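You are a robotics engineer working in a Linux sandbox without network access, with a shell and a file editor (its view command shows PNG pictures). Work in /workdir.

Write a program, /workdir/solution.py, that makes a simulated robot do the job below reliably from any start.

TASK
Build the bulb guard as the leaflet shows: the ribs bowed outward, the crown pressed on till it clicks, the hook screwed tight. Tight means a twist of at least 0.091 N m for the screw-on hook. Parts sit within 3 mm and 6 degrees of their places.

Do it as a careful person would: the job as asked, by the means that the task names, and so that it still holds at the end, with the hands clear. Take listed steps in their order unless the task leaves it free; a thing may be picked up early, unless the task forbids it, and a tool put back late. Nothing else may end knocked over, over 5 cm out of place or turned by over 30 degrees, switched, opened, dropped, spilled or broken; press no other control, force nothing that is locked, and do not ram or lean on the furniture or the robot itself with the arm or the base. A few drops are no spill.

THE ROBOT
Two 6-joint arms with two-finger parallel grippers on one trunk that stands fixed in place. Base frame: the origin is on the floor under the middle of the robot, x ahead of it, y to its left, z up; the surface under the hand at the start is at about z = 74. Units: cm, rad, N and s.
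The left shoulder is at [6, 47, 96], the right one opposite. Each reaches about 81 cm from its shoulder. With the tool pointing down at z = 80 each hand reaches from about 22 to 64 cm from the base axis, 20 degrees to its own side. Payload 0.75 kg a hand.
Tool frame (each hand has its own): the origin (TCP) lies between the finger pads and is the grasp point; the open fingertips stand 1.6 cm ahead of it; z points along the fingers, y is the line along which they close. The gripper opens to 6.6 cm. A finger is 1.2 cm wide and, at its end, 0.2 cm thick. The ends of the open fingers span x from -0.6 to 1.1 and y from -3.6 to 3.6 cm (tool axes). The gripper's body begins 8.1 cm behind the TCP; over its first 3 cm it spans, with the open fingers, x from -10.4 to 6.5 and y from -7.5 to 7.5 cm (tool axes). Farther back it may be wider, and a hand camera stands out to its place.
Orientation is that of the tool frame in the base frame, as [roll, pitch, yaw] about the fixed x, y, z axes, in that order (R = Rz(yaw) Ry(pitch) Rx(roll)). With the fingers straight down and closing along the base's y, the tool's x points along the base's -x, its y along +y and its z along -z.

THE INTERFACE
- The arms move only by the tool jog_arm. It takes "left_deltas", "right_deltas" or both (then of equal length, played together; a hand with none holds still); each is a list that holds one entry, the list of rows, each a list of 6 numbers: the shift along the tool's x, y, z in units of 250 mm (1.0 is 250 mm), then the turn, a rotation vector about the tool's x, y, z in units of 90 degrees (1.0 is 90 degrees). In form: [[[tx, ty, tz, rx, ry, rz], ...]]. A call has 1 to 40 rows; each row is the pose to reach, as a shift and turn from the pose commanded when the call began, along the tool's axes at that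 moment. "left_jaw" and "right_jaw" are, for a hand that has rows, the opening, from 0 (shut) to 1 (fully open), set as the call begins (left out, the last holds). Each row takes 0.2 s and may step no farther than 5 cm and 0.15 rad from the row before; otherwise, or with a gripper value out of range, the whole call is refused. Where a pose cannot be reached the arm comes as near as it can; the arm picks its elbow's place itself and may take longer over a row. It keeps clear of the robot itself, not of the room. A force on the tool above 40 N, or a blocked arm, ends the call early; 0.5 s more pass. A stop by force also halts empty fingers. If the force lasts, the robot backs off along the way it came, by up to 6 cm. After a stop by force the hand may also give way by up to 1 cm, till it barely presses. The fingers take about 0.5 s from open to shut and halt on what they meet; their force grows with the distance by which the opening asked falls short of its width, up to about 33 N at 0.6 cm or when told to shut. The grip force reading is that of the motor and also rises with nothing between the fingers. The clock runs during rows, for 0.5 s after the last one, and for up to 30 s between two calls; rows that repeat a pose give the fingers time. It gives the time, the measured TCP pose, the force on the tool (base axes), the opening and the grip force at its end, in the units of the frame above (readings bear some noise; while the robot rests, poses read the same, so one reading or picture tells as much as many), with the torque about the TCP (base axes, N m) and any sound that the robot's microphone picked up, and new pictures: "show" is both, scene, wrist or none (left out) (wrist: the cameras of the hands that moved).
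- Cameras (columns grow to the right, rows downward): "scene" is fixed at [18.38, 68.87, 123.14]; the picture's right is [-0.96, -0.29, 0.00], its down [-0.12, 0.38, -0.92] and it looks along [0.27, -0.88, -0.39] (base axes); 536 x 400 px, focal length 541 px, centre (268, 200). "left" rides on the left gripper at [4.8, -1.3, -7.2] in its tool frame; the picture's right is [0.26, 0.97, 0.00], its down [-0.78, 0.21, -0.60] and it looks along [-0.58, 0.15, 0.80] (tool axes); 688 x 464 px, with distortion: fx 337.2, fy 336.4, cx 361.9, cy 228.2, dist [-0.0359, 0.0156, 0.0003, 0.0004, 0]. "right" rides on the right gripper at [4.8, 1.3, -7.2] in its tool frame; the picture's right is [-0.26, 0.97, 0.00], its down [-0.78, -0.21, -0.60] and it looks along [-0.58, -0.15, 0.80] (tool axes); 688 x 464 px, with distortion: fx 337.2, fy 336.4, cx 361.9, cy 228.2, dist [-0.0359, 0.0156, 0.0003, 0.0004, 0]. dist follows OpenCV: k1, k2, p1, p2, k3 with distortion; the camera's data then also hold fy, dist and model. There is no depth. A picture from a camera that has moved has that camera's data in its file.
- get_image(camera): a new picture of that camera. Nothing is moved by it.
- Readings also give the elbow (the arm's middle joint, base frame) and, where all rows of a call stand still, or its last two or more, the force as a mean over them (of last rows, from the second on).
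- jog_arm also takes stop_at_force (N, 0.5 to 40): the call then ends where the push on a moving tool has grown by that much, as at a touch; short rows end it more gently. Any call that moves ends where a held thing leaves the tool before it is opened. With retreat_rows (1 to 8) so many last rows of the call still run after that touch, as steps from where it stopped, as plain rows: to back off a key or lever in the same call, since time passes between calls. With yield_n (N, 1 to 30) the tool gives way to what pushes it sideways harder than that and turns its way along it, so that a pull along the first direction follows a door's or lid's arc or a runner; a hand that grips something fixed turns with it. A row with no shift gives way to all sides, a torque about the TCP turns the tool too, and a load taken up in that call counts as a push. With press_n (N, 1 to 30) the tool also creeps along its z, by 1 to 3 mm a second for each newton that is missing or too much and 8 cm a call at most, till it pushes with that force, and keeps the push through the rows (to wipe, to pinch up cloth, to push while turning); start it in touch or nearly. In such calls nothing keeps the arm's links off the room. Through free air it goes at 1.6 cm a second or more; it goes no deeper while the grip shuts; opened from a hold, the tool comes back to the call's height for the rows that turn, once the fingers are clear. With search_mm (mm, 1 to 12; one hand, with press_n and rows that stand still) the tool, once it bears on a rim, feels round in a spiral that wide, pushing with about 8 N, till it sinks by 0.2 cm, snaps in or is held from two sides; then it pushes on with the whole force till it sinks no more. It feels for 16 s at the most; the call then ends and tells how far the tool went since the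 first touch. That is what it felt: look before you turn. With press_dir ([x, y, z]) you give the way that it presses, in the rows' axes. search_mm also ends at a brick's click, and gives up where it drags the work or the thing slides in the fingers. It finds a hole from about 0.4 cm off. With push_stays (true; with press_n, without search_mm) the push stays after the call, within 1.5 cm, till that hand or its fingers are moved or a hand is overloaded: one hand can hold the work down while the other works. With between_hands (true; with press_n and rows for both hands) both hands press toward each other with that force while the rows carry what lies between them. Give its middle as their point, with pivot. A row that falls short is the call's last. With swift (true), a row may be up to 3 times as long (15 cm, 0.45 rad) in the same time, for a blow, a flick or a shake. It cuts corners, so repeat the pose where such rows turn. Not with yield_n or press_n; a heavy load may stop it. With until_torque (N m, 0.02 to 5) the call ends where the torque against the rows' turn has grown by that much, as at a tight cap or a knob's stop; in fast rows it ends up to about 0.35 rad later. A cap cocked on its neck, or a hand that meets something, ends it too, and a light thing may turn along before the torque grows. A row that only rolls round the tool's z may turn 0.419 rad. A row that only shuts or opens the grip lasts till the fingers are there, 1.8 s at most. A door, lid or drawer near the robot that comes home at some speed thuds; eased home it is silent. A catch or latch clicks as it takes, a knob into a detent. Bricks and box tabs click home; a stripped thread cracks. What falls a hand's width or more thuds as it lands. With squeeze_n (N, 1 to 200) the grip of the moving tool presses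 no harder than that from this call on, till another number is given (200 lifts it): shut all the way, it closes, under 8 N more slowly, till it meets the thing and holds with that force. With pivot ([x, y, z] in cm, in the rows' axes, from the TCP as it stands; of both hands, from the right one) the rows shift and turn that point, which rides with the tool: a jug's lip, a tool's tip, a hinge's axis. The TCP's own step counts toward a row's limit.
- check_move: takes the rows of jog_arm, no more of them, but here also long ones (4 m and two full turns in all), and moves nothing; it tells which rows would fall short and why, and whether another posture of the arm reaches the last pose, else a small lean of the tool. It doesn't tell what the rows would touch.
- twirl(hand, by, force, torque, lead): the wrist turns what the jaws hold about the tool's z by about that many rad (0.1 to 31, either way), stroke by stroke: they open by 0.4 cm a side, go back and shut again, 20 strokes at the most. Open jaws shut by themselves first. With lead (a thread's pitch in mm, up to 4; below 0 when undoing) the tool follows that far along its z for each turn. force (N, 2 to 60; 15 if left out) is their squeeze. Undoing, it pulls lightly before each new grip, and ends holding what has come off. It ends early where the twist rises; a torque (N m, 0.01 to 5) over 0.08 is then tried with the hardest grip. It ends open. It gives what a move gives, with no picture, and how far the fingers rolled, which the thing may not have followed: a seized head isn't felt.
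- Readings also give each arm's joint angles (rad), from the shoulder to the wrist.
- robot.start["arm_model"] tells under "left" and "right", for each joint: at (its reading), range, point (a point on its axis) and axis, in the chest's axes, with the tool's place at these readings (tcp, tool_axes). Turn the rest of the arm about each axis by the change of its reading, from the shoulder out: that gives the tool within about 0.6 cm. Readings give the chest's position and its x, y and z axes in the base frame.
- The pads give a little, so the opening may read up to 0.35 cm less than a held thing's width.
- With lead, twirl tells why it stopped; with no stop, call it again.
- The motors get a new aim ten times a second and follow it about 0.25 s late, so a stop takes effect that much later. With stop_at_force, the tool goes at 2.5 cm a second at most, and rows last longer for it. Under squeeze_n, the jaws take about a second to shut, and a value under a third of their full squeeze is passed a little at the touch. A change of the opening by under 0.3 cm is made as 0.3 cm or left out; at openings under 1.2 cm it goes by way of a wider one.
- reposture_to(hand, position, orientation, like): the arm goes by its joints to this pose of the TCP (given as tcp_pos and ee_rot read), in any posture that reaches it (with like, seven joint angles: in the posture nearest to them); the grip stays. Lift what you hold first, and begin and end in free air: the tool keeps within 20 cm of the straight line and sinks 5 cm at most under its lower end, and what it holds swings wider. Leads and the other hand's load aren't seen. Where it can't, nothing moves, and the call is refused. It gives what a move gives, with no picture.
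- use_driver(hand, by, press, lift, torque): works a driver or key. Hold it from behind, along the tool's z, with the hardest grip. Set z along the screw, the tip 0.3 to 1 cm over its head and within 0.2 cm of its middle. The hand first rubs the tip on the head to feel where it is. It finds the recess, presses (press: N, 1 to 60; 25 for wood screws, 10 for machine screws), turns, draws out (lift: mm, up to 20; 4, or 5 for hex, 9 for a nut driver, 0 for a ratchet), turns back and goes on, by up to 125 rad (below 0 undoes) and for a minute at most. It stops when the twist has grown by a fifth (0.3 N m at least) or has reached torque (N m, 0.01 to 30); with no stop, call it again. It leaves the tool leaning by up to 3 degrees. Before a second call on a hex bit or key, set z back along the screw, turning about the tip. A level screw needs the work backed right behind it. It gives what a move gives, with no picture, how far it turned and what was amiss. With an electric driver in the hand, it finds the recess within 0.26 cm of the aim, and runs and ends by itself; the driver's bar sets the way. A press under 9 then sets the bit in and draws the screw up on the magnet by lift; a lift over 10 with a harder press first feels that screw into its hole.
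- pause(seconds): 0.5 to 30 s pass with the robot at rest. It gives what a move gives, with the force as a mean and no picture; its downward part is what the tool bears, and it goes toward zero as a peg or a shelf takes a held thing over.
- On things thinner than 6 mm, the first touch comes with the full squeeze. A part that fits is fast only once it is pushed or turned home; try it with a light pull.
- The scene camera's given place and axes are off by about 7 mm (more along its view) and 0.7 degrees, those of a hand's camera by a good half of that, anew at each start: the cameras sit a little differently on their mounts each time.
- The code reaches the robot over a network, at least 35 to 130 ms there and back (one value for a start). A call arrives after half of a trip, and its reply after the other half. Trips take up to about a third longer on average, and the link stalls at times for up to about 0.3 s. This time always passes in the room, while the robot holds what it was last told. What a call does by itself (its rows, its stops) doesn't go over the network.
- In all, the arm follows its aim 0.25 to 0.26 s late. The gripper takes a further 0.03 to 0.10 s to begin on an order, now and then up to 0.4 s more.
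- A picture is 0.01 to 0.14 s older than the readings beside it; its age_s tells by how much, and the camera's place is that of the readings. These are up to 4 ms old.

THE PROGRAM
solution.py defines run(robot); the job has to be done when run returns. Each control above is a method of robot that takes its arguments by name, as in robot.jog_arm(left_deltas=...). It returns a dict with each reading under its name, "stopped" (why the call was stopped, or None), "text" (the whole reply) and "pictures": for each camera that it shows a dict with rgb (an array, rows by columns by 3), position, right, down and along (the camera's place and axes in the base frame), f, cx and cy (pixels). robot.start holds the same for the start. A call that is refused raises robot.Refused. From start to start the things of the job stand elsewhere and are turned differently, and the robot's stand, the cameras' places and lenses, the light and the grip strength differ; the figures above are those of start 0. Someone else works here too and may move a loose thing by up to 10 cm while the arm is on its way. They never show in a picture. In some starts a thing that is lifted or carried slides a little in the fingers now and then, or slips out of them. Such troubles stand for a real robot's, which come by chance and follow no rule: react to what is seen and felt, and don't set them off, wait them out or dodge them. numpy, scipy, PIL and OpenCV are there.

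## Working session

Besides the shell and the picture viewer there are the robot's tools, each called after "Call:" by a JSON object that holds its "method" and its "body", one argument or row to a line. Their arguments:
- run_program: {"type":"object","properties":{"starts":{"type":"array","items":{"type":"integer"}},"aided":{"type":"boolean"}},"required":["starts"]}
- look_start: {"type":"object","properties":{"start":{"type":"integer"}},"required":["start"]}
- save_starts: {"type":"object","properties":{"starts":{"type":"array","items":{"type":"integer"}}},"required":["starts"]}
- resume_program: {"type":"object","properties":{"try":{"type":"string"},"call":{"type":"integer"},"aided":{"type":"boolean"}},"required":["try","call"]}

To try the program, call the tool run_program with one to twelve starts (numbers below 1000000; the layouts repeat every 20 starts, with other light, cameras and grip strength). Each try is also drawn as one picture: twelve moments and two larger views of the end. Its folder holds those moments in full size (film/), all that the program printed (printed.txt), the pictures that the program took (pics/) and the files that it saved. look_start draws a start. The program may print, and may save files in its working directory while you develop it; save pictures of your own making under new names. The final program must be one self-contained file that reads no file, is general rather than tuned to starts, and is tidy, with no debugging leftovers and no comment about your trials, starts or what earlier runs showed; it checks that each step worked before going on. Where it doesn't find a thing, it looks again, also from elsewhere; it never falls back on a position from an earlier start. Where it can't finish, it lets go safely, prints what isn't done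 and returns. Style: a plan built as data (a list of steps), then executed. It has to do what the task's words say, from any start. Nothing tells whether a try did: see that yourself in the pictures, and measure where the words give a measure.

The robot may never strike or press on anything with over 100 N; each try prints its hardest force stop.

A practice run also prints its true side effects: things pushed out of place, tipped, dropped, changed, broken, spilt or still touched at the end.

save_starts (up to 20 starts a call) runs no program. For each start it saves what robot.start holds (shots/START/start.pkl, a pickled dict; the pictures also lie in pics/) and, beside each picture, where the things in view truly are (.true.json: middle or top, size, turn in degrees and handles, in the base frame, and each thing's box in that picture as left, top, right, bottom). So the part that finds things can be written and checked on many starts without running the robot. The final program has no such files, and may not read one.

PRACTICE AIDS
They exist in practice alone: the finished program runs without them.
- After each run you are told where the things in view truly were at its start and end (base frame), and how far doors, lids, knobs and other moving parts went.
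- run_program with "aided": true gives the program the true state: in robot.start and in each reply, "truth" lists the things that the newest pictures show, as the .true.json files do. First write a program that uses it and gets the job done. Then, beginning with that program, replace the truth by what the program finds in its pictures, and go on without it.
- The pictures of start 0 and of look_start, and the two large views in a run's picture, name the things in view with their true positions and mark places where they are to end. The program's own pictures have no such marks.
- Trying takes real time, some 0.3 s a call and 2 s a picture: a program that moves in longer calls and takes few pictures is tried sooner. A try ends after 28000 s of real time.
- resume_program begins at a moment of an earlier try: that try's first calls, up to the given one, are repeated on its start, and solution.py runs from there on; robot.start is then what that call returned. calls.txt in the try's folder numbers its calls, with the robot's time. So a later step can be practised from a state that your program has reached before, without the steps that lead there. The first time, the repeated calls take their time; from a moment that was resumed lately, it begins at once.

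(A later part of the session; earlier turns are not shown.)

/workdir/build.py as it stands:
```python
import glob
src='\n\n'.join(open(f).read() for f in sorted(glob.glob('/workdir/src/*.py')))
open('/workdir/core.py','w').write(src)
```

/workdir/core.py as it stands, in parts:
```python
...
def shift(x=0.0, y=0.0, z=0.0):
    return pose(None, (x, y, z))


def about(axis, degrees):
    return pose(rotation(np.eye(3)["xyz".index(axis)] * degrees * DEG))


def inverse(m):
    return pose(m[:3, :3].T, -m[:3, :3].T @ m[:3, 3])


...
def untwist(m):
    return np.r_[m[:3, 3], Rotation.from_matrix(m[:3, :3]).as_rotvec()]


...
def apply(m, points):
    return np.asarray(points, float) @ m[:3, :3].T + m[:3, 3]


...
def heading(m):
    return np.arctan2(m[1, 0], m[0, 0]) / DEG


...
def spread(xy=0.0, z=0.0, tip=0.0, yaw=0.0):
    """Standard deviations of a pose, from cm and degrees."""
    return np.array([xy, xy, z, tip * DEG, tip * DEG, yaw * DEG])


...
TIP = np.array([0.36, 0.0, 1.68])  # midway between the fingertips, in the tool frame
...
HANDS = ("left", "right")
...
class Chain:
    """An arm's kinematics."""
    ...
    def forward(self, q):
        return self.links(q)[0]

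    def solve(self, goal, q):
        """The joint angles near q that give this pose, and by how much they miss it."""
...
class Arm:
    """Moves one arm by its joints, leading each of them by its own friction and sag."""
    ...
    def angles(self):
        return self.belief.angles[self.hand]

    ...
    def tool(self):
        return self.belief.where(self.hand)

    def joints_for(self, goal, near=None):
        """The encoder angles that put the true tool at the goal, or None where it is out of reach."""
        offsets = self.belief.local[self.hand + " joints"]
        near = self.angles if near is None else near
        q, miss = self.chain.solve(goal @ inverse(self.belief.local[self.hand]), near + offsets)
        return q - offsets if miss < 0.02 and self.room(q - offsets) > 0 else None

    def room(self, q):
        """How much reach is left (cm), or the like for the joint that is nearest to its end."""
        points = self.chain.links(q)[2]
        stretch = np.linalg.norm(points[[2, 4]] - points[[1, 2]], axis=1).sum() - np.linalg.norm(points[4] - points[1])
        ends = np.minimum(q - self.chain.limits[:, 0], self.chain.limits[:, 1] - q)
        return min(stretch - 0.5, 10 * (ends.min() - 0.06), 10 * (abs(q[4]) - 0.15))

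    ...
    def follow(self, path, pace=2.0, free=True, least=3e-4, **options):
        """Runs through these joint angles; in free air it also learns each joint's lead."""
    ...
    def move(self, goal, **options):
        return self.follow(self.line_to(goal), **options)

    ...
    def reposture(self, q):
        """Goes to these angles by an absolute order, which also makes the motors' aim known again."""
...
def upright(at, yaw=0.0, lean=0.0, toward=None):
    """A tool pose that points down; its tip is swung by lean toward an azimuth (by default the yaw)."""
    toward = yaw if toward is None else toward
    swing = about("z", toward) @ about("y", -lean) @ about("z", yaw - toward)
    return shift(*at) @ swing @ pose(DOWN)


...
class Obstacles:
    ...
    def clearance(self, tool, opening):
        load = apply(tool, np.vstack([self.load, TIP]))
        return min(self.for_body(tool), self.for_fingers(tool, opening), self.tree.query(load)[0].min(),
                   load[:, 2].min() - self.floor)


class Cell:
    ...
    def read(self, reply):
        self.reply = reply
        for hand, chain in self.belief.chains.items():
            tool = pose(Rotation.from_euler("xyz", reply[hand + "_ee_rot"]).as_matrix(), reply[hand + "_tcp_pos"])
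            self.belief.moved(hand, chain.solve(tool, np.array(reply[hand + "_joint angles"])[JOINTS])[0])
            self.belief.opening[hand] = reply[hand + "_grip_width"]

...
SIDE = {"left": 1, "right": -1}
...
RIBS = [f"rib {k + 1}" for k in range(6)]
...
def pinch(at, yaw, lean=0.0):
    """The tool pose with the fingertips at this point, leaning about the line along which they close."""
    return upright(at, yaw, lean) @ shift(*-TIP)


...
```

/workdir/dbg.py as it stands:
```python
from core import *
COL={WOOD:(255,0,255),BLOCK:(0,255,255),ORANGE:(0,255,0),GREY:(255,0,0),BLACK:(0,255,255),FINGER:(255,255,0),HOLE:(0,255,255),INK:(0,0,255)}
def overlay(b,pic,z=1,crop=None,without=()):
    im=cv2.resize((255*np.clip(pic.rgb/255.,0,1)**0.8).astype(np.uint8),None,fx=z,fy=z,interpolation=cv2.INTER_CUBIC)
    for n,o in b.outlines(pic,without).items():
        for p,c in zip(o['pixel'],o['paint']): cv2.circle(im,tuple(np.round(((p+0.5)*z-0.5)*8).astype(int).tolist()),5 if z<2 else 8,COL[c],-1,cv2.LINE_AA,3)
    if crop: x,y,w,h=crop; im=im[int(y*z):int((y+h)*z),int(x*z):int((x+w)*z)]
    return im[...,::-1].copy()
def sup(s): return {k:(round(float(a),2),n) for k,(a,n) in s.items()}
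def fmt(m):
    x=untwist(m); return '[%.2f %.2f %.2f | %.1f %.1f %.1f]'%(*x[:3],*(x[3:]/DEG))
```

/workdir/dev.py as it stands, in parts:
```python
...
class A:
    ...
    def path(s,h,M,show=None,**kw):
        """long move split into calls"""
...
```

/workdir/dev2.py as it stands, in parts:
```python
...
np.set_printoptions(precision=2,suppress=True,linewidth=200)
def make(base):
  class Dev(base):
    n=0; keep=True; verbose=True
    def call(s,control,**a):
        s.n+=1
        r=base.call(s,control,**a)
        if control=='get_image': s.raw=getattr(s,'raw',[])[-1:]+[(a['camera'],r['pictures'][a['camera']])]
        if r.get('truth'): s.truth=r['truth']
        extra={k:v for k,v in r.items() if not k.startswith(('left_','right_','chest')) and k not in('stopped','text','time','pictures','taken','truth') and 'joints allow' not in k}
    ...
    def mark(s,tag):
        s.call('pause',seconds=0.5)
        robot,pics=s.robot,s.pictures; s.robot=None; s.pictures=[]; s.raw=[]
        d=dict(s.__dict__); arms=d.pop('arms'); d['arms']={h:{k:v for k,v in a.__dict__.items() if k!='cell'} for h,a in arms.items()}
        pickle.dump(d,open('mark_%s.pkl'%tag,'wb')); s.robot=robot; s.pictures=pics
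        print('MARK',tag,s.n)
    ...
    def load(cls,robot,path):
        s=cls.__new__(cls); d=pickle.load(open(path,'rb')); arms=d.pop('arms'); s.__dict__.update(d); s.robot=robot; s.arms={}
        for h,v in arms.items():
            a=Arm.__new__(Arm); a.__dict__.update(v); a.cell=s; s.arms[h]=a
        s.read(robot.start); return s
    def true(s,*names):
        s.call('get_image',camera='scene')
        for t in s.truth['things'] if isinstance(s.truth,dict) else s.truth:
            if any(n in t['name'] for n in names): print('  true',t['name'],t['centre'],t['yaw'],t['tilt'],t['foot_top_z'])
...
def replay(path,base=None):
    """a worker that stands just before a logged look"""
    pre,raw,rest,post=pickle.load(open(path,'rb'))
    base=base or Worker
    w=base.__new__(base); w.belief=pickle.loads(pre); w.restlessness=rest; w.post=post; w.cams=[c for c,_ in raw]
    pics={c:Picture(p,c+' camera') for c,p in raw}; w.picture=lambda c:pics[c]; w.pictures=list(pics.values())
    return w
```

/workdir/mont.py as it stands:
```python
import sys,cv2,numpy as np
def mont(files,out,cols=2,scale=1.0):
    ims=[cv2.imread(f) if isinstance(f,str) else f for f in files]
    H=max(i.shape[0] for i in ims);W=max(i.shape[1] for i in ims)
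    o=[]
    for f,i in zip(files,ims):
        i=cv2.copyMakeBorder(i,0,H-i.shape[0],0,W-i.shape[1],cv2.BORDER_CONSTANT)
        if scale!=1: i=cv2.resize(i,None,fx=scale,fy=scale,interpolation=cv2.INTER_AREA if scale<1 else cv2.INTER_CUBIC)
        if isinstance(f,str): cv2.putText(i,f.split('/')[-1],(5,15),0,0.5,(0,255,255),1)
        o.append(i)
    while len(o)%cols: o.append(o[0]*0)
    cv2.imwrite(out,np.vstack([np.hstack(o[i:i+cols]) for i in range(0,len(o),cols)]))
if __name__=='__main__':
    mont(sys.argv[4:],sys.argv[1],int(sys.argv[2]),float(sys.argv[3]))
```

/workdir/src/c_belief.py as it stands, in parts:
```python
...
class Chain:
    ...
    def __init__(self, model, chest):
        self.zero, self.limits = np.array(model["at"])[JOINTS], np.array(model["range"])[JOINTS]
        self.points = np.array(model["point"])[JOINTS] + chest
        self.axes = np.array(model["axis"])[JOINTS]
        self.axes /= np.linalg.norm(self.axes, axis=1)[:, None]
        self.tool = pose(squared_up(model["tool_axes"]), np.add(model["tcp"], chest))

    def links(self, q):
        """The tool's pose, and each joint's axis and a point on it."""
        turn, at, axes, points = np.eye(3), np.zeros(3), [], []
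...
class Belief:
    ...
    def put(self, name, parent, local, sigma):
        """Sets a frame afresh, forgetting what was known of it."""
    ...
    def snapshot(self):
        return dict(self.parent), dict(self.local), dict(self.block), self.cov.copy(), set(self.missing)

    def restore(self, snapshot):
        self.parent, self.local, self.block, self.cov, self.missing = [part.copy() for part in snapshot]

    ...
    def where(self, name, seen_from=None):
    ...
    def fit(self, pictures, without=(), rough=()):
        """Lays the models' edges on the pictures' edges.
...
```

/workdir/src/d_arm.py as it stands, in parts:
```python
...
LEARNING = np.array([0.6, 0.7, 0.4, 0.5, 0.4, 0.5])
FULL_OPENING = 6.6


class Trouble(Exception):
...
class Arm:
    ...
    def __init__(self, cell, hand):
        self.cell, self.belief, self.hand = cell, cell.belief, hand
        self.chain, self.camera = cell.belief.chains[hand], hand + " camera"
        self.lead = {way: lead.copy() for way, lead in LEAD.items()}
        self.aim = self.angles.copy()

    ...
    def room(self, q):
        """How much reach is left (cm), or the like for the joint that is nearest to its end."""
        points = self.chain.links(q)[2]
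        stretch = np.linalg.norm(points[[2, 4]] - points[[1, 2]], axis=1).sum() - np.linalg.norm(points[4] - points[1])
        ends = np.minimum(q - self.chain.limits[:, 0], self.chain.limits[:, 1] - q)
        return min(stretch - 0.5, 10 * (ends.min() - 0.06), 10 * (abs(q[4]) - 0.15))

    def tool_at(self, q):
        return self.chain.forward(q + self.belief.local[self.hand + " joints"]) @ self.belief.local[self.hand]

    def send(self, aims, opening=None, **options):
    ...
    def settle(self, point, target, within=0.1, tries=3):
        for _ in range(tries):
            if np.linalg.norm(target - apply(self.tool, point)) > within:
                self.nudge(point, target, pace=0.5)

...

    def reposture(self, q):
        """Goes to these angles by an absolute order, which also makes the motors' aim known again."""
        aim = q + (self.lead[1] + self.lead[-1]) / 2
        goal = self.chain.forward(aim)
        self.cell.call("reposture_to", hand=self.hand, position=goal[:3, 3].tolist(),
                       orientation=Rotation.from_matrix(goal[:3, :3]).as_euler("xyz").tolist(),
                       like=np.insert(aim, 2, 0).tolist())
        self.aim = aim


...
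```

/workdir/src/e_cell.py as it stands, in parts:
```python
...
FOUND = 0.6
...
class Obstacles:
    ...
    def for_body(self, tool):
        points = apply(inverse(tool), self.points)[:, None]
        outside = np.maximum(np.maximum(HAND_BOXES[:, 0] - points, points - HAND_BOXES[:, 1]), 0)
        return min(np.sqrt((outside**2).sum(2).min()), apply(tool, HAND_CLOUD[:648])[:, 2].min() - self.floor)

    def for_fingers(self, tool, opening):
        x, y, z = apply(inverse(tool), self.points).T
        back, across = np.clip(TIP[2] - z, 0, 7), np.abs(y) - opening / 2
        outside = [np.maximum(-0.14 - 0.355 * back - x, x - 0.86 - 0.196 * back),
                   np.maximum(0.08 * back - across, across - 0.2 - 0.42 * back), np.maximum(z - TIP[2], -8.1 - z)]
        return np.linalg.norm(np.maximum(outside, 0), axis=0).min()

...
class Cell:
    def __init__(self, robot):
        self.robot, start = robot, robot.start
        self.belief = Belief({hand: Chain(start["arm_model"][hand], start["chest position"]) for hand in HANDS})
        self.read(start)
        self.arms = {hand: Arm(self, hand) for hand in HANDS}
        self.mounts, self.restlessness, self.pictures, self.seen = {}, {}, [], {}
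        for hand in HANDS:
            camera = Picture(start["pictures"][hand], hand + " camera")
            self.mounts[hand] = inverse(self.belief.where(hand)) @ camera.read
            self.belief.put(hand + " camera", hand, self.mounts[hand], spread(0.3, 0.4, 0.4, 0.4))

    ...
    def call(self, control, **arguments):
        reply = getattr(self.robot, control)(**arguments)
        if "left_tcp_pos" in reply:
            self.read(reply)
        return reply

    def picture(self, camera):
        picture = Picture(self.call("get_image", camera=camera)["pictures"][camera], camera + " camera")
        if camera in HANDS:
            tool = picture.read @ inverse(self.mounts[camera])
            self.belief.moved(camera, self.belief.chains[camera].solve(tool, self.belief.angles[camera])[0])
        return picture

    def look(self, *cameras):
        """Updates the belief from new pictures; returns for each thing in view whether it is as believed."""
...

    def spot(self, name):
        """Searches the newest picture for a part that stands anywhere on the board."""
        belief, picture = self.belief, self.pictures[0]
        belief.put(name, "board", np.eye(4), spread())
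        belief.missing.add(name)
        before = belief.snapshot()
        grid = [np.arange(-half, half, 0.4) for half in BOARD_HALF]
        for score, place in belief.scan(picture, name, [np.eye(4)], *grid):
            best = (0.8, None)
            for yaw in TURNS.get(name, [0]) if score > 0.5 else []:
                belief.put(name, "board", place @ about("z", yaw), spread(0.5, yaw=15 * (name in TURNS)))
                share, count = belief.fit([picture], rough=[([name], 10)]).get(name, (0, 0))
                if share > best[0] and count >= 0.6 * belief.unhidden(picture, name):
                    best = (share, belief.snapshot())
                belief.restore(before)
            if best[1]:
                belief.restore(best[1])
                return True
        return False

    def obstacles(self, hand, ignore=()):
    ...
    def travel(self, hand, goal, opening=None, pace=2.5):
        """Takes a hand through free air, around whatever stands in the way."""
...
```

Call:
{"method": "resume_program", "body": {
  "try": "032_start2",
  "call": 457,
  "aided": true
}}

```text
start 2: the program crashed; ended at 885 s after 2 calls; force stops 0; side effects: guard rib2 is still touched; guard hook is still touched; picture: runs/033_start2/film.png
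truly, at the start (base frame, cm): guard collar middle [43.1, -0.6, 76.9], turned -92.0 degrees; holder bush middle [36.0, 12.6, 77.3], turned -92.0 degrees; curved guard rib middle [39.4, 20.0, 82.9], turned -2.0 degrees; curved guard rib middle [39.6, 26.2, 82.9], turned -2.0 degrees; curved guard rib middle [39.8, 32.4, 82.9], turned -2.0 degrees; curved guard rib middle [37.2, -21.0, 82.9], turned -2.0 degrees; curved guard rib middle [37.0, -27.2, 82.9], turned -2.0 degrees; curved guard rib middle [36.9, -33.4, 82.9], turned -2.0 degrees; guard hoop middle [51.1, 18.1, 76.8], turned -92.0 degrees; guard crown middle [51.1, -17.9, 77.7], turned -92.0 degrees; screw-on hook middle [35.7, -13.0, 78.9], turned -92.0 degrees; bulb guard jig board middle [43.1, -0.6, 75.6], turned -92.0 degrees; bulb guard leaflet middle [73.3, 5.2, 87.3], turned -93.0 degrees
truly, at the end (base frame, cm): guard collar middle [31.2, 1.8, 76.9], turned -105.0 degrees; holder bush middle [31.3, 1.9, 77.7], turned 15.0 degrees; curved guard rib middle [35.4, 3.0, 83.2], turned 16.0 degrees; curved guard rib middle [32.3, 5.7, 83.3], turned 75.0 degrees; curved guard rib middle [28.1, 4.9, 83.2], turned 135.0 degrees; curved guard rib middle [34.3, -1.2, 83.2], turned -44.0 degrees; curved guard rib middle [30.1, -2.3, 83.2], turned -103.0 degrees; curved guard rib middle [27.0, 0.8, 83.2], turned -166.0 degrees; guard hoop middle [31.2, 2.0, 83.8], turned -136.0 degrees; guard crown middle [31.2, 1.8, 90.8], turned -104.0 degrees; screw-on hook middle [31.2, 1.8, 95.0], turned -111.0 degrees; bulb guard jig board middle [43.1, -0.6, 75.6], turned -92.0 degrees; bulb guard leaflet middle [73.3, 5.2, 87.3], turned -93.0 degrees
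   call 458 jog_arm None {'right hand out of reach, approached as far as the arm can': 'row 5 (row 5: joint 6 at its end (1 is at the shoulder); short by 0.2 cm and 0.192 rad)'}
Traceback (most recent call last):
  File "solution.py", line 11, in run
    a.move(shift(z=0.1)@a.tool,free=False)
    ~~~~~~^^^^^^^^^^^^^^^^^^^^^^^^^^^^^^^^
  File "/workdir/core.py", line 759, in move
    return self.follow(self.line_to(goal), **options)
           ~~~~~~~~~~~^^^^^^^^^^^^^^^^^^^^^^^^^^^^^^^
  File "/workdir/core.py", line 738, in follow
    reply = self.send(aims[first:first + 40], **options)
  File "/workdir/core.py", line 722, in send
    raise Trouble(f"the {self.hand} arm fell short of its way")
core.Trouble: the right arm fell short of its way
```

```bash
cd /workdir && python3 - <<'E'
s=open('solution.py').read()
s=s.replace("    a.move(shift(z=0.1)@a.tool,free=False)\n","    print(z(),a.angles,w.reply['right_ft_force']); a.reposture(a.angles); print(z(),a.angles,w.reply['right_ft_force'],w.reply['time'])\n")
open('solution.py','w').write(s)
E
```

```text
(no output)
```

Call:
{"method": "resume_program", "body": {
  "try": "032_start2",
  "call": 457,
  "aided": true
}}

```text
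start 2: the program ran to its end; ended at 1175 s after 173 calls; force stops 0; side effects: guard rib2 is still touched; guard hook is still touched; picture: runs/034_start2/film.png
truly, at the start (base frame, cm): guard collar middle [43.1, -0.6, 76.9], turned -92.0 degrees; holder bush middle [36.0, 12.6, 77.3], turned -92.0 degrees; curved guard rib middle [39.4, 20.0, 82.9], turned -2.0 degrees; curved guard rib middle [39.6, 26.2, 82.9], turned -2.0 degrees; curved guard rib middle [39.8, 32.4, 82.9], turned -2.0 degrees; curved guard rib middle [37.2, -21.0, 82.9], turned -2.0 degrees; curved guard rib middle [37.0, -27.2, 82.9], turned -2.0 degrees; curved guard rib middle [36.9, -33.4, 82.9], turned -2.0 degrees; guard hoop middle [51.1, 18.1, 76.8], turned -92.0 degrees; guard crown middle [51.1, -17.9, 77.7], turned -92.0 degrees; screw-on hook middle [35.7, -13.0, 78.9], turned -92.0 degrees; bulb guard jig board middle [43.1, -0.6, 75.6], turned -92.0 degrees; bulb guard leaflet middle [73.3, 5.2, 87.3], turned -93.0 degrees
truly, at the end (base frame, cm): guard collar middle [30.5, 1.3, 77.3], turned -113.0 degrees; holder bush middle [30.7, 1.2, 78.2], turned 5.0 degrees; curved guard rib middle [35.4, 1.6, 83.2], turned 8.0 degrees; curved guard rib middle [32.2, 5.2, 83.6], turned 74.0 degrees; curved guard rib middle [28.4, 4.5, 83.9], turned 131.0 degrees; curved guard rib middle [33.7, -2.4, 83.2], turned -54.0 degrees; curved guard rib middle [29.6, -3.0, 83.6], turned -108.0 degrees; curved guard rib middle [26.8, 0.3, 83.9], turned -169.0 degrees; guard hoop middle [31.2, 1.0, 84.2], turned -142.0 degrees; guard crown middle [31.8, 0.8, 91.1], turned -112.0 degrees; screw-on hook middle [32.0, 0.7, 94.7], turned -170.0 degrees; bulb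 guard jig board middle [43.1, -0.6, 75.6], turned -92.0 degrees; bulb guard leaflet middle [73.3, 5.2, 87.3], turned -93.0 degrees
 [91.8, 97.5]
8 op 2.36 at [0.06 0.01 4.42] | 0.02 0.05 0.07 0.01 0.04 0.05 z 4.49 2.6455389236496796
  true screw-on hook [31.5, 0.6, 94.6] 113.0 3 [91.7, 97.5]
9 op 2.35 at [-0.04 -0.01  4.58] | 0.04 0.05 0.04 0.07 0.07 0.06 z 4.67 2.6713519856704675
  true screw-on hook [31.4, 0.4, 94.6] -69.0 4 [91.6, 97.5]
   call 597 jog_arm stopped in row 6 (right hand): the torque grew by the amount asked; c=m {}
10 op 2.33 at [0.12 0.01 4.57] | 0.02 0.02 -0.02 z 4.58 0.981482283591161
  true screw-on hook [32.1, 1.0, 94.5] -149.0 2 [91.6, 97.3]
MARK tight 599
  true guard collar [31.9, 1.7, 77.0] -103.0 2 [76.0, 78.1]
  true screw-on hook [32.1, 1.0, 94.5] -149.0 2 [91.6, 97.3]
1.021 1.005 [-0.05, -0.13, 0.06] [-0.8, 0.0, 0.0]
1.061 1.042 [-0.06, 0.07, 0.12] [0.7, -0.8, 0.8]
1.101 1.084 [-0.1, 0.0, 0.17] [0.7, 0.0, 0.6]
1.141 1.120 [-0.11, 0.07, 0.15] [1.4, -0.2, -0.4]
1.181 1.158 [-0.09, 0.0, 0.18] [1.5, 1.3, -0.1]
  true guard collar [31.8, 1.8, 77.1] -109.0 3 [76.0, 78.1]
  true screw-on hook [31.9, 1.0, 94.5] -159.0 3 [91.6, 97.3]
1.221 1.200 [-0.11, 0.03, 0.2] [1.7, 0.1, 0.6]
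1.261 1.238 [-0.1, 0.03, 0.12] [1.3, 0.3, 0.0]
1.301 1.279 [-0.22, 0.03, 0.19] [1.6, 0.1, 0.2]
1.341 1.321 [-0.08, 0.04, 0.16] [2.1, -0.1, 0.6]
1.381 1.355 [-0.09, 0.01, 0.28] [2.0, -1.1, -0.1]
  true guard collar [31.7, 1.9, 77.1] -112.0 3 [76.0, 78.2]
  true screw-on hook [31.8, 1.0, 94.5] -169.0 3 [91.6, 97.3]
1.421 1.390 [-0.08, 0.04, 0.35] [1.8, -0.6, -0.4]
1.461 1.425 [-0.08, 0.01, 0.37] [2.4, 0.0, 0.2]
1.501 1.466 [-0.11, 0.05, 0.35] [2.7, -0.1, 0.1]
1.541 1.513 [-0.17, 0.05, 0.24] [2.8, -1.7, 0.8]
1.581 1.561 [-0.06, 0.05, 0.11] [2.6, -0.9, -0.7]
  true guard collar [31.9, 1.7, 77.1] -103.0 4 [76.0, 78.3]
  true screw-on hook [32.3, 0.7, 94.5] -161.0 4 [91.6, 97.4]
1.621 1.604 [0.05, 0.14, 0.12] [1.2, -2.9, 0.5]
1.661 1.640 [0.27, 0.0, 0.16] [2.0, -2.4, 0.7]
1.701 1.678 [-0.14, 0.27, 0.27] [2.3, -2.1, -1.3]
1.741 1.716 [0.34, 0.07, 0.18] [2.0, -3.8, 1.4]
1.781 1.750 [0.12, 0.14, 0.34] [3.0, -1.7, -0.4]
  true guard collar [31.6, 1.8, 77.1] -112.0 4 [76.0, 78.3]
  true screw-on hook [32.0, 0.7, 94.5] -169.0 4 [91.6, 97.4]
1.821 1.781 [0.09, 0.0, 0.41] [3.2, -2.7, -0.2]
1.861 1.820 [0.11, 0.01, 0.39] [2.4, -2.7, 0.2]
1.901 1.859 [0.13, 0.06, 0.47] [3.6, -3.0, 0.4]
1.941 1.925 [0.73, -0.28, 0.14] [1.0, -5.7, -2.6]
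1.981 1.956 [0.47, -0.22, 0.21] [0.5, -6.1, -1.7]
  true guard collar [30.5, 1.3, 77.3] -113.0 6 [76.1, 78.5]
  true screw-on hook [32.0, 0.7, 94.7] -170.0 6 [91.7, 97.6]
```

```bash
cd /workdir && head -22 runs/034_start2/printed.txt | cut -c1-200; ls runs/034_start2/*.jpg | head -20; cd runs/034_start2; python3 ../../mont.py ../../my/a.png 3 0.4 $(ls o*_r.jpg | sed -n '1p;2p;4p;7p;9p;11p')
```

```text
4.89560599926844 [1.07 0.75 0.83 0.06 1.58 2.56] [-0.8, -1.3, 7.0]
4.9068312367212314 [1.07 0.74 0.83 0.06 1.57 2.56] [3.9, 7.8, 6.8] 883.2
0 op 2.48 at [ 0.   -0.02  4.32] | 0.02 0.02 0.00 0.05 0.04 0.02 z 4.39 2.562510256564125
  true screw-on hook [31.0, 1.5, 95.0] 98.0 1 [92.2, 97.8]
1 op 2.43 at [-0.01 -0.08  4.47] | 0.03 0.03 0.03 0.00 0.05 0.06 z 4.57 2.5742288177824193
  true screw-on hook [31.0, 0.9, 95.0] -83.0 2 [92.1, 97.8]
2 op 2.40 at [0.11 0.07 4.36] | 0.04 0.02 0.04 0.04 0.02 0.05 z 4.41 2.583482425035963
  true screw-on hook [30.9, 0.7, 94.9] 106.0 3 [92.1, 97.8]
3 op 2.33 at [0.03 0.03 4.41] | 0.04 0.03 0.06 0.06 0.03 0.05 z 4.52 2.5887691528687764
  true screw-on hook [31.2, 0.6, 94.9] -71.0 3 [92.0, 97.8]
4 op 2.33 at [-0.01  0.11  4.58] | 0.05 0.01 0.04 0.04 0.05 0.04 z 4.67 2.610165101864526
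  true screw-on hook [31.2, 0.8, 94.8] 112.0 3 [91.9, 97.7]
5 op 2.33 at [ 0.03 -0.09  4.63] | 0.05 0.05 0.01 0.07 0.00 0.05 z 4.70 2.614433465529432
  true screw-on hook [31.3, 0.6, 94.8] -66.0 3 [91.9, 97.7]
6 op 2.33 at [-0.04  0.12  4.4 ] | 0.06 0.06 0.05 0.04 0.05 0.04 z 4.56 2.625789548941123
  true screw-on hook [31.5, 0.6, 94.7] 112.0 3 [91.8, 97.6]
7 op 2.34 at [-0.04  0.06  4.52] | 0.06 0.04 0.02 0.02 0.05 0.05 z 4.53 2.6345948761341766
  true screw-on hook [31.4, 0.6, 94.7] -66.0 3 [91.8, 97.5]
8 op 2.36 at [0.06 0.01 4.42] | 0.02 0.05 0.07 0.01 0.04 0.05 z 4.49 2.6455389236496796
  true screw-on hook [31.5, 0.6, 94.6] 113.0 3 [91.7, 97.5]
9 op 2.35 at [-0.04 -0.01  4.58] | 0.04 0.05 0.04 0.07 0.07 0.06 z 4.67 2.6713519856704675
  true screw-on hook [31.4, 0.4, 94.6] -69.0 4 [91.6, 97.5]
runs/034_start2/o0461_r.jpg
runs/034_start2/o0475_r.jpg
runs/034_start2/o0488_r.jpg
runs/034_start2/o0502_r.jpg
runs/034_start2/o0516_r.jpg
runs/034_start2/o0530_r.jpg
runs/034_start2/o0542_r.jpg
runs/034_start2/o0555_r.jpg
runs/034_start2/o0567_r.jpg
runs/034_start2/o0579_r.jpg
runs/034_start2/o0592_r.jpg
```

View /workdir/my/a.png

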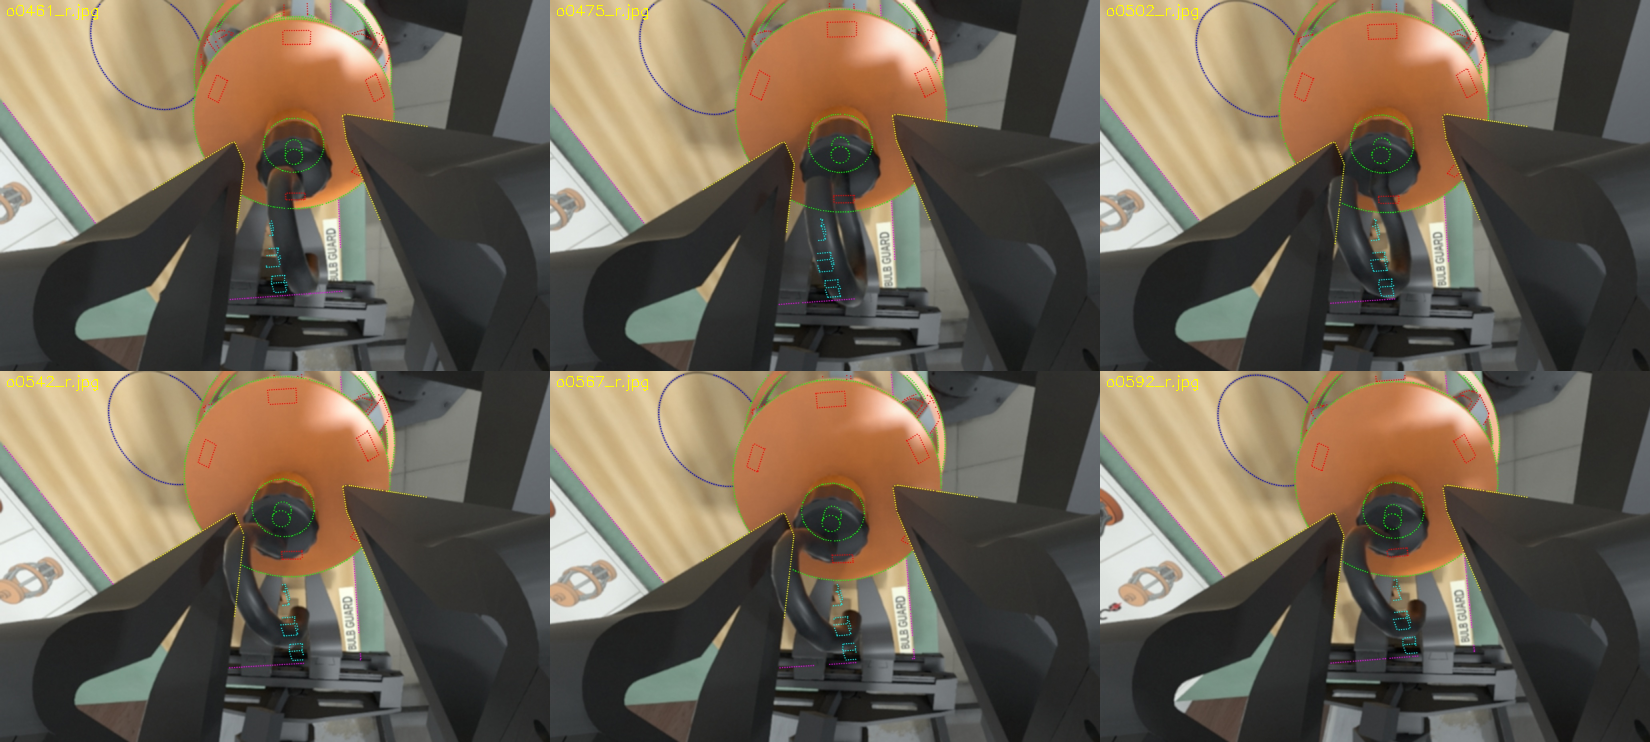

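```bash
cd /workdir && cat > t9.py <<'E'
from dev2 import *
st=pickle.load(open('shots/2/start.pkl','rb'))
ch={h:Chain(st['arm_model'][h],st['chest position']) for h in HANDS}
c=ch['left']; p=c.points; print(p,c.tool)
reach=np.linalg.norm(p[2]-p[1])+np.linalg.norm(p[4]-p[2]); wrist=apply(inverse(c.tool),p[4]); print(reach,wrist, apply(inverse(c.tool),p[5]), c.tool[:3,:3].T@c.axes[5])
def spare(h,t): return reach-np.linalg.norm(apply(t,wrist)-ch[h].points[1])
B=[(44,-8.2),(49.2,-.9),(43.1,-.6),(44.8,10.8),(45.5,3.5),(41.9,15.1),(43.1,6.9),(43.9,13.9),(44.7,-2),(42.9,-6.4),(49.7,1.3),(44.4,1.3),(47.6,8.6),(43.8,-3.8),(49.5,1.5),(44.6,-9.1),(42.7,-4.1),(48.6,-5.7),(43.4,.6),(42.4,-2.9)]
for i,(bx,by) in enumerate(B):
    best=None
    for y in np.arange(-6,6,.25):
        s=shift(bx-11.4,y,76.1)
        m=[min(spare(h,s@about('z',SIDE[h]*a)@shift(3,0,3.2)@pinch((.75,0,11.2),0)) for a in (30,90,150)) for h in HANDS]+[spare('right',s@upright((0,0,16.4+1.98+1.0)))]
        if best is None or min(m)>min(best[0]): best=(m,y)
    print(i,np.round(best[0],1),best[1],'board y',round(best[1]-by,1))
E
python3 t9.py
```

```text
[[  5.99  47.    91.2 ]
 [  5.99  47.    96.  ]
 [ 12.27  41.78 125.47]
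 [ 27.59  29.05 123.67]
 [ 35.26  22.69 122.77]
 [ 35.16  22.77 112.29]] [[ -1.     0.    -0.01  35.08]
 [  0.     1.     0.01  22.85]
 [  0.01   0.01  -1.   102.79]
 [  0.     0.     0.     1.  ]]
60.58481479285091 [ -0.01   0.01 -19.98] [-0.  -0.  -9.5] [-0.  0. -1.]
0 [3.7 4.5 3.6] -0.5 board y 7.7
1 [0.8 1.5 1. ] -0.5 board y 0.4
2 [4.2 5.  4. ] -0.5 board y 0.1
3 [3.3 4.  3.2] -0.5 board y -11.3
4 [2.9 3.7 2.9] -0.5 board y -4.0
5 [4.6 5.8 4.7] -0.75 board y -15.8
6 [4.2 5.  4. ] -0.5 board y -7.4
7 [3.8 4.5 3.6] -0.5 board y -14.4
8 [3.3 4.1 3.2] -0.5 board y 1.5
9 [4.3 5.1 4.1] -0.5 board y 5.9
10 [0.7 1.  0.5] -0.25 board y -1.6
11 [3.5 4.3 3.4] -0.5 board y -1.8
12 [1.7 2.5 1.8] -0.5 board y -9.1
13 [3.8 4.6 3.7] -0.5 board y 3.3
14 [0.8 1.2 0.6] -0.25 board y -1.8
15 [3.4 4.2 3.3] -0.5 board y 8.6
16 [4.2 5.4 4.4] -0.75 board y 3.4
17 [1.1 1.9 1.3] -0.5 board y 5.2
18 [4.  4.8 3.9] -0.5 board y -1.1
19 [4.3 5.5 4.5] -0.75 board y 2.2
```

```bash
cd /workdir && cat > solution.py <<'E'
import sys,re; sys.path.insert(0,'/workdir')
from dev2 import *
def run(robot):
    w=make(Worker)(robot); b=w.belief
    w.arms['left'].reposture(w.arms['left'].joints_for(upright((30,45,109))))
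    a=w.arms['right']; a.reposture(a.joints_for(upright((36,-2,95))))
    qs=[a.aim+np.array([0,.5,-1,0,.5,0])*t for t in np.linspace(0,a.aim[2]-0.0,30)[1:]]; o=inverse(a.chain.forward(a.aim))
    rows=[(untwist(o@a.chain.forward(q))/[25,25,25,*[np.pi/2]*3]).tolist() for q in qs]
    t=robot.check_move(right_deltas=[rows])['text']; print(t[:600]); print([round(q[2],2) for q in qs]); print([round(a.room(q),2) for q in qs])
    for e in (.4,.3,.24,.18,.12,.2,.3):
        q=a.angles+np.array([0,.5,-1,0,.5,0])*(a.angles[2]-e); a.follow([q]); print(e,a.angles-q,a.angles[2])
E
```

```text
(no output)
```

Call:
{"method": "run_program", "body": {
  "starts": [2]
}}

```text
start 2: the program ran to its end; ended at 13 s after 10 calls; force stops 0; side effects: none; picture: runs/035_start2/film.png
truly, at the start (base frame, cm): guard collar middle [43.1, -0.6, 76.9], turned -92.0 degrees; holder bush middle [36.0, 12.6, 77.3], turned -92.0 degrees; curved guard rib middle [39.4, 20.0, 82.9], turned -2.0 degrees; curved guard rib middle [39.6, 26.2, 82.9], turned -2.0 degrees; curved guard rib middle [39.8, 32.4, 82.9], turned -2.0 degrees; curved guard rib middle [37.2, -21.0, 82.9], turned -2.0 degrees; curved guard rib middle [37.0, -27.2, 82.9], turned -2.0 degrees; curved guard rib middle [36.9, -33.4, 82.9], turned -2.0 degrees; guard hoop middle [51.1, 18.1, 76.8], turned -92.0 degrees; guard crown middle [51.1, -17.9, 77.7], turned -92.0 degrees; screw-on hook middle [35.7, -13.0, 78.9], turned -92.0 degrees; bulb guard jig board middle [43.1, -0.6, 75.6], turned -92.0 degrees; bulb guard leaflet middle [73.3, 5.2, 87.3], turned -93.0 degrees
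truly, at the end (base frame, cm): guard collar middle [43.1, -0.6, 76.9], turned -92.0 degrees; holder bush middle [36.0, 12.6, 77.3], turned -92.0 degrees; curved guard rib middle [39.4, 20.0, 82.9], turned -2.0 degrees; curved guard rib middle [39.6, 26.2, 82.9], turned -2.0 degrees; curved guard rib middle [39.8, 32.4, 82.9], turned -2.0 degrees; curved guard rib middle [37.2, -21.0, 82.9], turned -2.0 degrees; curved guard rib middle [37.0, -27.2, 82.9], turned -2.0 degrees; curved guard rib middle [36.9, -33.4, 82.9], turned -2.0 degrees; guard hoop middle [51.1, 18.1, 76.8], turned -92.0 degrees; guard crown middle [51.1, -17.9, 77.7], turned -92.0 degrees; screw-on hook middle [35.7, -13.0, 78.9], turned -92.0 degrees; bulb guard jig board middle [43.1, -0.6, 75.6], turned -92.0 degrees; bulb guard leaflet middle [73.3, 5.2, 87.3], turned -93.0 degrees
every row is in reach
[np.float64(0.82), np.float64(0.79), np.float64(0.76), np.float64(0.73), np.float64(0.7), np.float64(0.67), np.float64(0.64), np.float64(0.61), np.float64(0.59), np.float64(0.56), np.float64(0.53), np.float64(0.5), np.float64(0.47), np.float64(0.44), np.float64(0.41), np.float64(0.38), np.float64(0.35), np.float64(0.32), np.float64(0.29), np.float64(0.26), np.float64(0.23), np.float64(0.2), np.float64(0.18), np.float64(0.15), np.float64(0.12), np.float64(0.09), np.float64(0.06), np.float64(0.03), np.float64(0.0)]
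[np.float64(2.42), np.float64(2.16), np.float64(1.9), np.float64(1.66), np.float64(1.43), np.float64(1.22), np.float64(1.01), np.float64(0.82), np.float64(0.64), np.float64(0.48), np.float64(0.33), np.float64(0.19), np.float64(0.06), np.float64(-0.05), np.float64(-0.15), np.float64(-0.24), np.float64(-0.32), np.float64(-0.38), np.float64(-0.43), np.float64(-0.47), np.float64(-0.49), np.float64(-0.5), np.float64(-0.5), np.float64(-0.48), np.float64(-0.45), np.float64(-0.41), np.float64(-0.36), np.float64(-0.66), np.float64(-0.95)]
0.4 [ 0.    0.    0.01  0.    0.   -0.  ] 0.4078134283827318
0.3 [ 0.   -0.02  0.05 -0.   -0.02  0.  ] 0.3545148599727983
0.24 [-0.   -0.02  0.07  0.   -0.03 -0.  ] 0.3104161956240858
0.18 [ 0.   -0.    0.05  0.   -0.01 -0.  ] 0.22852867194377177
0.12 [-0.   -0.06  0.24  0.   -0.11  0.  ] 0.35848988495904377
0.2 [ 0.   -0.03  0.1   0.   -0.04  0.  ] 0.3038228747704741
0.3 [-0.    0.03  0.01 -0.    0.01 -0.  ] 0.31254648660086237
```

```bash
cd /workdir && python3 - <<'E'
p='src/d_arm.py'; s=open(p).read()
s=s.replace('''        return min(stretch - 0.5, 10 * (ends.min() - 0.06), 10 * (abs(q[4]) - 0.15))
''','''        return min(np.sign(q[2] - 0.2) * stretch - 0.33, 10 * (ends.min() - 0.06), 10 * (abs(q[4]) - 0.15))
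''')
s=s.replace('''        stretch = np.linalg.norm(points[[2, 4]] - points[[1, 2]], axis=1).sum() - np.linalg.norm(points[4] - points[1])
''','''        stretch = self.chain.reach - np.linalg.norm(points[4] - points[1])
''')
s=s.replace('''    def tool_at(self, q):''','''    def spare(self, tool):
        """How much farther than this pose the arm reaches."""
        return self.chain.reach - np.linalg.norm(apply(tool, self.chain.wrist) - self.chain.points[1])

    def tool_at(self, q):''')
s=s.replace('''    def reposture(self, q):''','''    def roll(self, by, step, **options):
        """Turns the hand about its own axis, by so much in each row."""
        turns = np.linspace(0, by, int(abs(by) / step) + 2)[1:]
        return self.send([self.aim + turn * ROLL for turn in turns], **options)

    def press(self, force, roll=0.0):
        """Pushes straight down, rolling the hand meanwhile, and then takes the push off."""
        aims = [self.aim + turn * ROLL for turn in np.linspace(0, roll, 10 + int(5 * abs(roll)))]
        self.send(aims, press_n=force, press_dir=(-self.tool[2, :3]).tolist())
        self.reposture(self.angles)

    def reposture(self, q):''')
s=s.replace("FULL_OPENING = 6.6\n","FULL_OPENING = 6.6\nROLL = np.eye(6)[5]\n")
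open(p,'w').write(s)
p='src/c_belief.py'; s=open(p).read()
s=s.replace('''np.add(model["tcp"], chest))
''','''np.add(model["tcp"], chest))
        self.reach = np.linalg.norm(self.points[[2, 4]] - self.points[[1, 2]], axis=1).sum()
        self.wrist = apply(inverse(self.tool), self.points[4])
''')
open(p,'w').write(s)
p='src/e_cell.py'; s=open(p).read()
s=s.replace('''        reply = getattr(self.robot, control)(**arguments)
''','''        reply = getattr(self.robot, control)(**arguments)
        self.heard += str(reply.get("heard") or "")
''')
s=s.replace('''        self.mounts, self.restlessness, self.pictures, self.seen = {}, {}, [], {}
''','''        self.mounts, self.restlessness, self.pictures, self.seen, self.heard = {}, {}, [], {}, ""
''')
s=s.replace('''    def spot(self, name):''','''    def which(self, name, parent, poses, sigma):
        """Which of these poses the newest pictures show a part in, if any; the belief then holds it."""
        belief = self.belief
        before = belief.snapshot()
        best = (FOUND, None, before)
        for number, local in enumerate(poses):
            belief.put(name, parent, local, sigma)
            share = belief.fit(self.pictures).get(name, (0, 0))[0]
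            if share > best[0]:
                best = (share, number, belief.snapshot())
            belief.restore(before)
        belief.restore(best[2])
        return best[1]

    def spot(self, name):''')
open(p,'w').write(s)
p='dev2.py'; s=open(p).read()
s=s.replace("        s.read(robot.start); return s","""        s.heard=''
        for h in HANDS: s.belief.chains[h].__init__(START['arm_model'][h],START['chest position']) if not hasattr(s.belief.chains[h],'reach') else None
        s.read(robot.start); return s""")
s=s.replace("def make(base):","START=pickle.load(open('/workdir/shots/2/start.pkl','rb'))\ndef make(base):")
open(p,'w').write(s)
E
python3 build.py; cat > solution.py <<'E'
import sys; sys.path.insert(0,'/workdir')
from dev2 import *
def run(robot):
    w=make(Worker).load(robot,'/workdir/runs/026_start2/mark_turned.pkl'); b=w.belief
    h='right';a=w.arms[h]; l=w.arms['left']; n='hook'; w.verbose=True
    for r in RIBS: b.put(r,'collar',about('z',60*round(heading(b.where(r,'collar'))/60))@shift(3,0,.25)@about('y',.7),spread(.03,.03,.3,.5))
    a.reposture(a.angles); w.look('right','left'); print(fmt(b.where('hook','crown')))
    flat=b.where('collar','board'); hung=b.where('collar',h); low=a.tool
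    a.move(shift(z=0.7)@a.tool,pace=.4,free=False); w.pictures=[w.picture(h)]
    print('which',w.which('collar','board',[flat,b.where(h,'board')@hung],spread(.1,.08,.5,1)),fmt(b.where('collar','board'))); w.true('collar','hook')
    a.move(shift(z=-0.1)@low,pace=.4,free=False); b.put('collar','board',flat,spread(.15,.02,.3,2)); w.look('right','left'); print(fmt(b.where('collar','board'))); w.true('collar','hook')
    best=None
    room=w.obstacles('left',['crown'])
    for g in range(30,390,60):
        for s in (90,-90):
            grip=about('z',g)@shift(3.6,0,13.67)@about('x',s)@pinch((0,0,0),0,-90); t=b.where('collar')@grip; q=l.joints_for(t); q2=l.joints_for(t@shift(z=-5))
            if q is None or q2 is None: continue
            sc=min(l.room(q),l.room(q2),3)+min(room.for_body(t),room.for_body(t@shift(z=-5)),4); print(g,s,q,l.room(q),room.for_body(t),room.for_fingers(t,2.8))
            if best is None or sc>best[0]: best=(sc,grip)
    _,g=best; T=lambda: b.where('collar')@g
    w.travel('left',T()@shift(z=-5),2.8); w.look('left')
    l.move(T()@shift(z=-2),pace=1); w.look('left')
    l.move(T(),pace=1); w.look('left'); l.settle(TIP,apply(T(),TIP),0.12); print(fmt(inverse(T())@l.tool))
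    l.grip(0,rows=5); print('left opening',l.opening)
    w.restlessness['collar']=spread(.1,.05,.5,yaw=1)
    w.look('left'); w.mark('held'); w.true('hook','crown','collar')
    b.missing.add('hook'); w.verbose=False
    home=apply(b.where('crown'),(0,0,2.53+1.98))
    for i in range(13):
        a.grip(5.0); a.roll(-np.pi,.4); w.look('right')
        tcp=(home+apply(b.where('crown'),(0,0,2.53+1.98)))/2; a.settle((0,0,0),tcp,0.15)
        a.grip(0,rows=4); s='%d op %.2f at %s |'%(i,a.opening,b.where(h,'crown')[:3,3])
        r=a.roll(np.pi,.1,until_torque=.1); print(s,r['right_wrist_torque'],a.angles[5],l.opening); w.true('collar')
        if r['stopped']: break
    w.mark('tight'); w.true('hook','collar')
    for k in range(10):
        r=a.roll(.03,.02); r=w.call('pause',seconds=1); print('%.3f %.3f %s %s'%(a.aim[5],a.angles[5],r['right_wrist_torque'],r['left_ft_force']))
        if k%5==4: w.true('hook','collar')
    a.grip(5.); l.grip(2.8); w.look('left')
E
```

```text
(no output)
```

Call:
{"method": "resume_program", "body": {
  "try": "026_start2",
  "call": 446,
  "aided": true
}}

```text
start 2: the program crashed; ended at 855 s after 10 calls; force stops 0; side effects: guard hook is still touched; picture: runs/036_start2/film.png
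truly, at the start (base frame, cm): guard collar middle [43.1, -0.6, 76.9], turned -92.0 degrees; holder bush middle [36.0, 12.6, 77.3], turned -92.0 degrees; curved guard rib middle [39.4, 20.0, 82.9], turned -2.0 degrees; curved guard rib middle [39.6, 26.2, 82.9], turned -2.0 degrees; curved guard rib middle [39.8, 32.4, 82.9], turned -2.0 degrees; curved guard rib middle [37.2, -21.0, 82.9], turned -2.0 degrees; curved guard rib middle [37.0, -27.2, 82.9], turned -2.0 degrees; curved guard rib middle [36.9, -33.4, 82.9], turned -2.0 degrees; guard hoop middle [51.1, 18.1, 76.8], turned -92.0 degrees; guard crown middle [51.1, -17.9, 77.7], turned -92.0 degrees; screw-on hook middle [35.7, -13.0, 78.9], turned -92.0 degrees; bulb guard jig board middle [43.1, -0.6, 75.6], turned -92.0 degrees; bulb guard leaflet middle [73.3, 5.2, 87.3], turned -93.0 degrees
truly, at the end (base frame, cm): guard collar middle [31.0, 1.6, 76.9], turned -105.0 degrees; holder bush middle [31.1, 1.7, 77.8], turned 15.0 degrees; curved guard rib middle [35.3, 2.9, 83.2], turned 16.0 degrees; curved guard rib middle [32.1, 5.6, 83.3], turned 75.0 degrees; curved guard rib middle [27.9, 4.8, 83.2], turned 136.0 degrees; curved guard rib middle [34.1, -1.3, 83.3], turned -44.0 degrees; curved guard rib middle [30.0, -2.4, 83.3], turned -103.0 degrees; curved guard rib middle [26.9, 0.7, 83.3], turned -166.0 degrees; guard hoop middle [31.1, 1.9, 83.8], turned -136.0 degrees; guard crown middle [31.1, 1.8, 90.8], turned -104.0 degrees; screw-on hook middle [31.1, 1.8, 95.0], turned -83.0 degrees; bulb guard jig board middle [43.1, -0.6, 75.6], turned -92.0 degrees; bulb guard leaflet middle [73.3, 5.2, 87.3], turned -93.0 degrees
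look 449 ('right', 'left') rib2:13/69 rib3:36/85 collar:51/39 bush:56/25
[0.01 -0.03 2.99 | -0.5 0.5 74.2]
which None [-12.12 2.05 0.00 | 0.0 -0.0 22.6]
  true guard collar [30.9, 1.4, 77.0] -105.0 1 [76.1, 77.8]
  true screw-on hook [31.1, 1.5, 95.0] -83.0 1 [92.2, 97.8]
look 455 ('right', 'left') rib2:11/72
[-12.26 1.81 0.03 | -0.7 0.5 22.0]
  true guard collar [31.0, 1.6, 76.9] -105.0 1 [76.1, 77.8]
  true screw-on hook [31.1, 1.8, 95.0] -83.0 1 [92.2, 97.8]
30 -90 [ 0.55  0.93  1.38  1.49  1.74 -0.75] 2.3557125871414337 4.913718423090824 1.0019976187830242
150 90 [ 1.55  0.73  1.8  -1.71  1.51  0.97] 4.352232978116048 0.0 0.5300628639997829
150 -90 [ 1.54  0.72  1.84 -1.73  1.51 -2.14] 4.431539884581165 0.0 0.5366752151412024
Traceback (most recent call last):
  File "solution.py", line 21, in run
    w.travel('left',T()@shift(z=-5),2.8); w.look('left')
    ~~~~~~~~^^^^^^^^^^^^^^^^^^^^^^^^^^^^
  File "/workdir/core.py", line 1006, in travel
    raise Trouble(f"the {hand} hand has no free way to {np.round(goal[:3, 3])}")
core.Trouble: the left hand has no free way to [38.  9. 90.]
```

```bash
cd /workdir && cat > t9.py <<'E'
from dev2 import *
import time
w=replay('runs/036_start2/l0455.pkl'); w.belief=b=w.post; w.arms={h:Arm(w,h) for h in HANDS}; l=w.arms['left']
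room=w.obstacles('left')
print(l.angles, room.clearance(l.tool,6.6))
for g in (30,90):
  for s in (90,-90):
    grip=about('z',g)@shift(3.6,0,13.67)@about('x',s)@pinch((0,0,0),0,-90); t=b.where('collar')@grip@shift(z=-5)
    for q4 in (-1.5,0,1.5):
        q,miss=l.chain.solve(t,np.array([.9,.6,1.5,q4,1.2,0])); print(g,s,q,round(miss,2),round(l.room(q),2),room.clearance(t,6.6),room.for_body(t),room.for_fingers(t,6.6))
E
python3 t9.py
```

```text
[ 1.51  0.44  1.45 -0.72  1.37  1.48] 0.6307421963856006
30 90 [-0.24 -0.56  3.04 -3.05  0.23  1.31] 65.67 -0.6 3.0493714102257465 4.761366175978155 3.0493714102257465
30 90 [0.46 0.93 1.37 1.42 1.76 2.4 ] 0.0 2.35 3.0493714102257465 4.761366175978155 3.0493714102257465
30 90 [0.46 0.93 1.37 1.42 1.76 2.4 ] 0.0 2.35 3.0493714102257465 4.761366175978155 3.0493714102257465
30 -90 [ 0.47  0.95  1.33  1.43  1.76 -0.72] 0.0 2.16 3.0493714102257465 4.916691713546443 3.0493714102257465
30 -90 [ 0.47  0.95  1.33  1.43  1.76 -0.72] 0.0 2.16 3.0493714102257465 4.916691713546443 3.0493714102257465
30 -90 [ 0.47  0.95  1.33  1.43  1.76 -0.72] 0.0 2.16 3.0493714102257465 4.916691713546443 3.0493714102257465
90 90 [ 0.86  0.51  2.6  -3.05  1.55  1.59] 12.81 -0.6 0.5021549100539637 0.5021549100539637 3.1525855544948995
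90 90 [ 0.86  0.51  2.6  -3.05  1.55  1.59] 12.81 -0.6 0.5021549100539637 0.5021549100539637 3.1525855544948995
90 90 [0.86 0.51 2.53 2.78 1.49 1.61] 0.0 2.14 0.5021549100539637 0.5021549100539637 3.1525855544948995
90 -90 [ 0.83  0.51  2.6  -3.05  1.55 -1.55] 13.75 -0.6 1.2221549100539555 1.2221549100539555 3.1525855544948964
90 -90 [ 0.83  0.51  2.52  2.75  1.48 -1.52] 0.0 2.46 1.2221549100539555 1.2221549100539555 3.1525855544948964
90 -90 [ 0.83  0.51  2.52  2.75  1.48 -1.52] 0.0 2.46 1.2221549100539555 1.2221549100539555 3.1525855544948964
```

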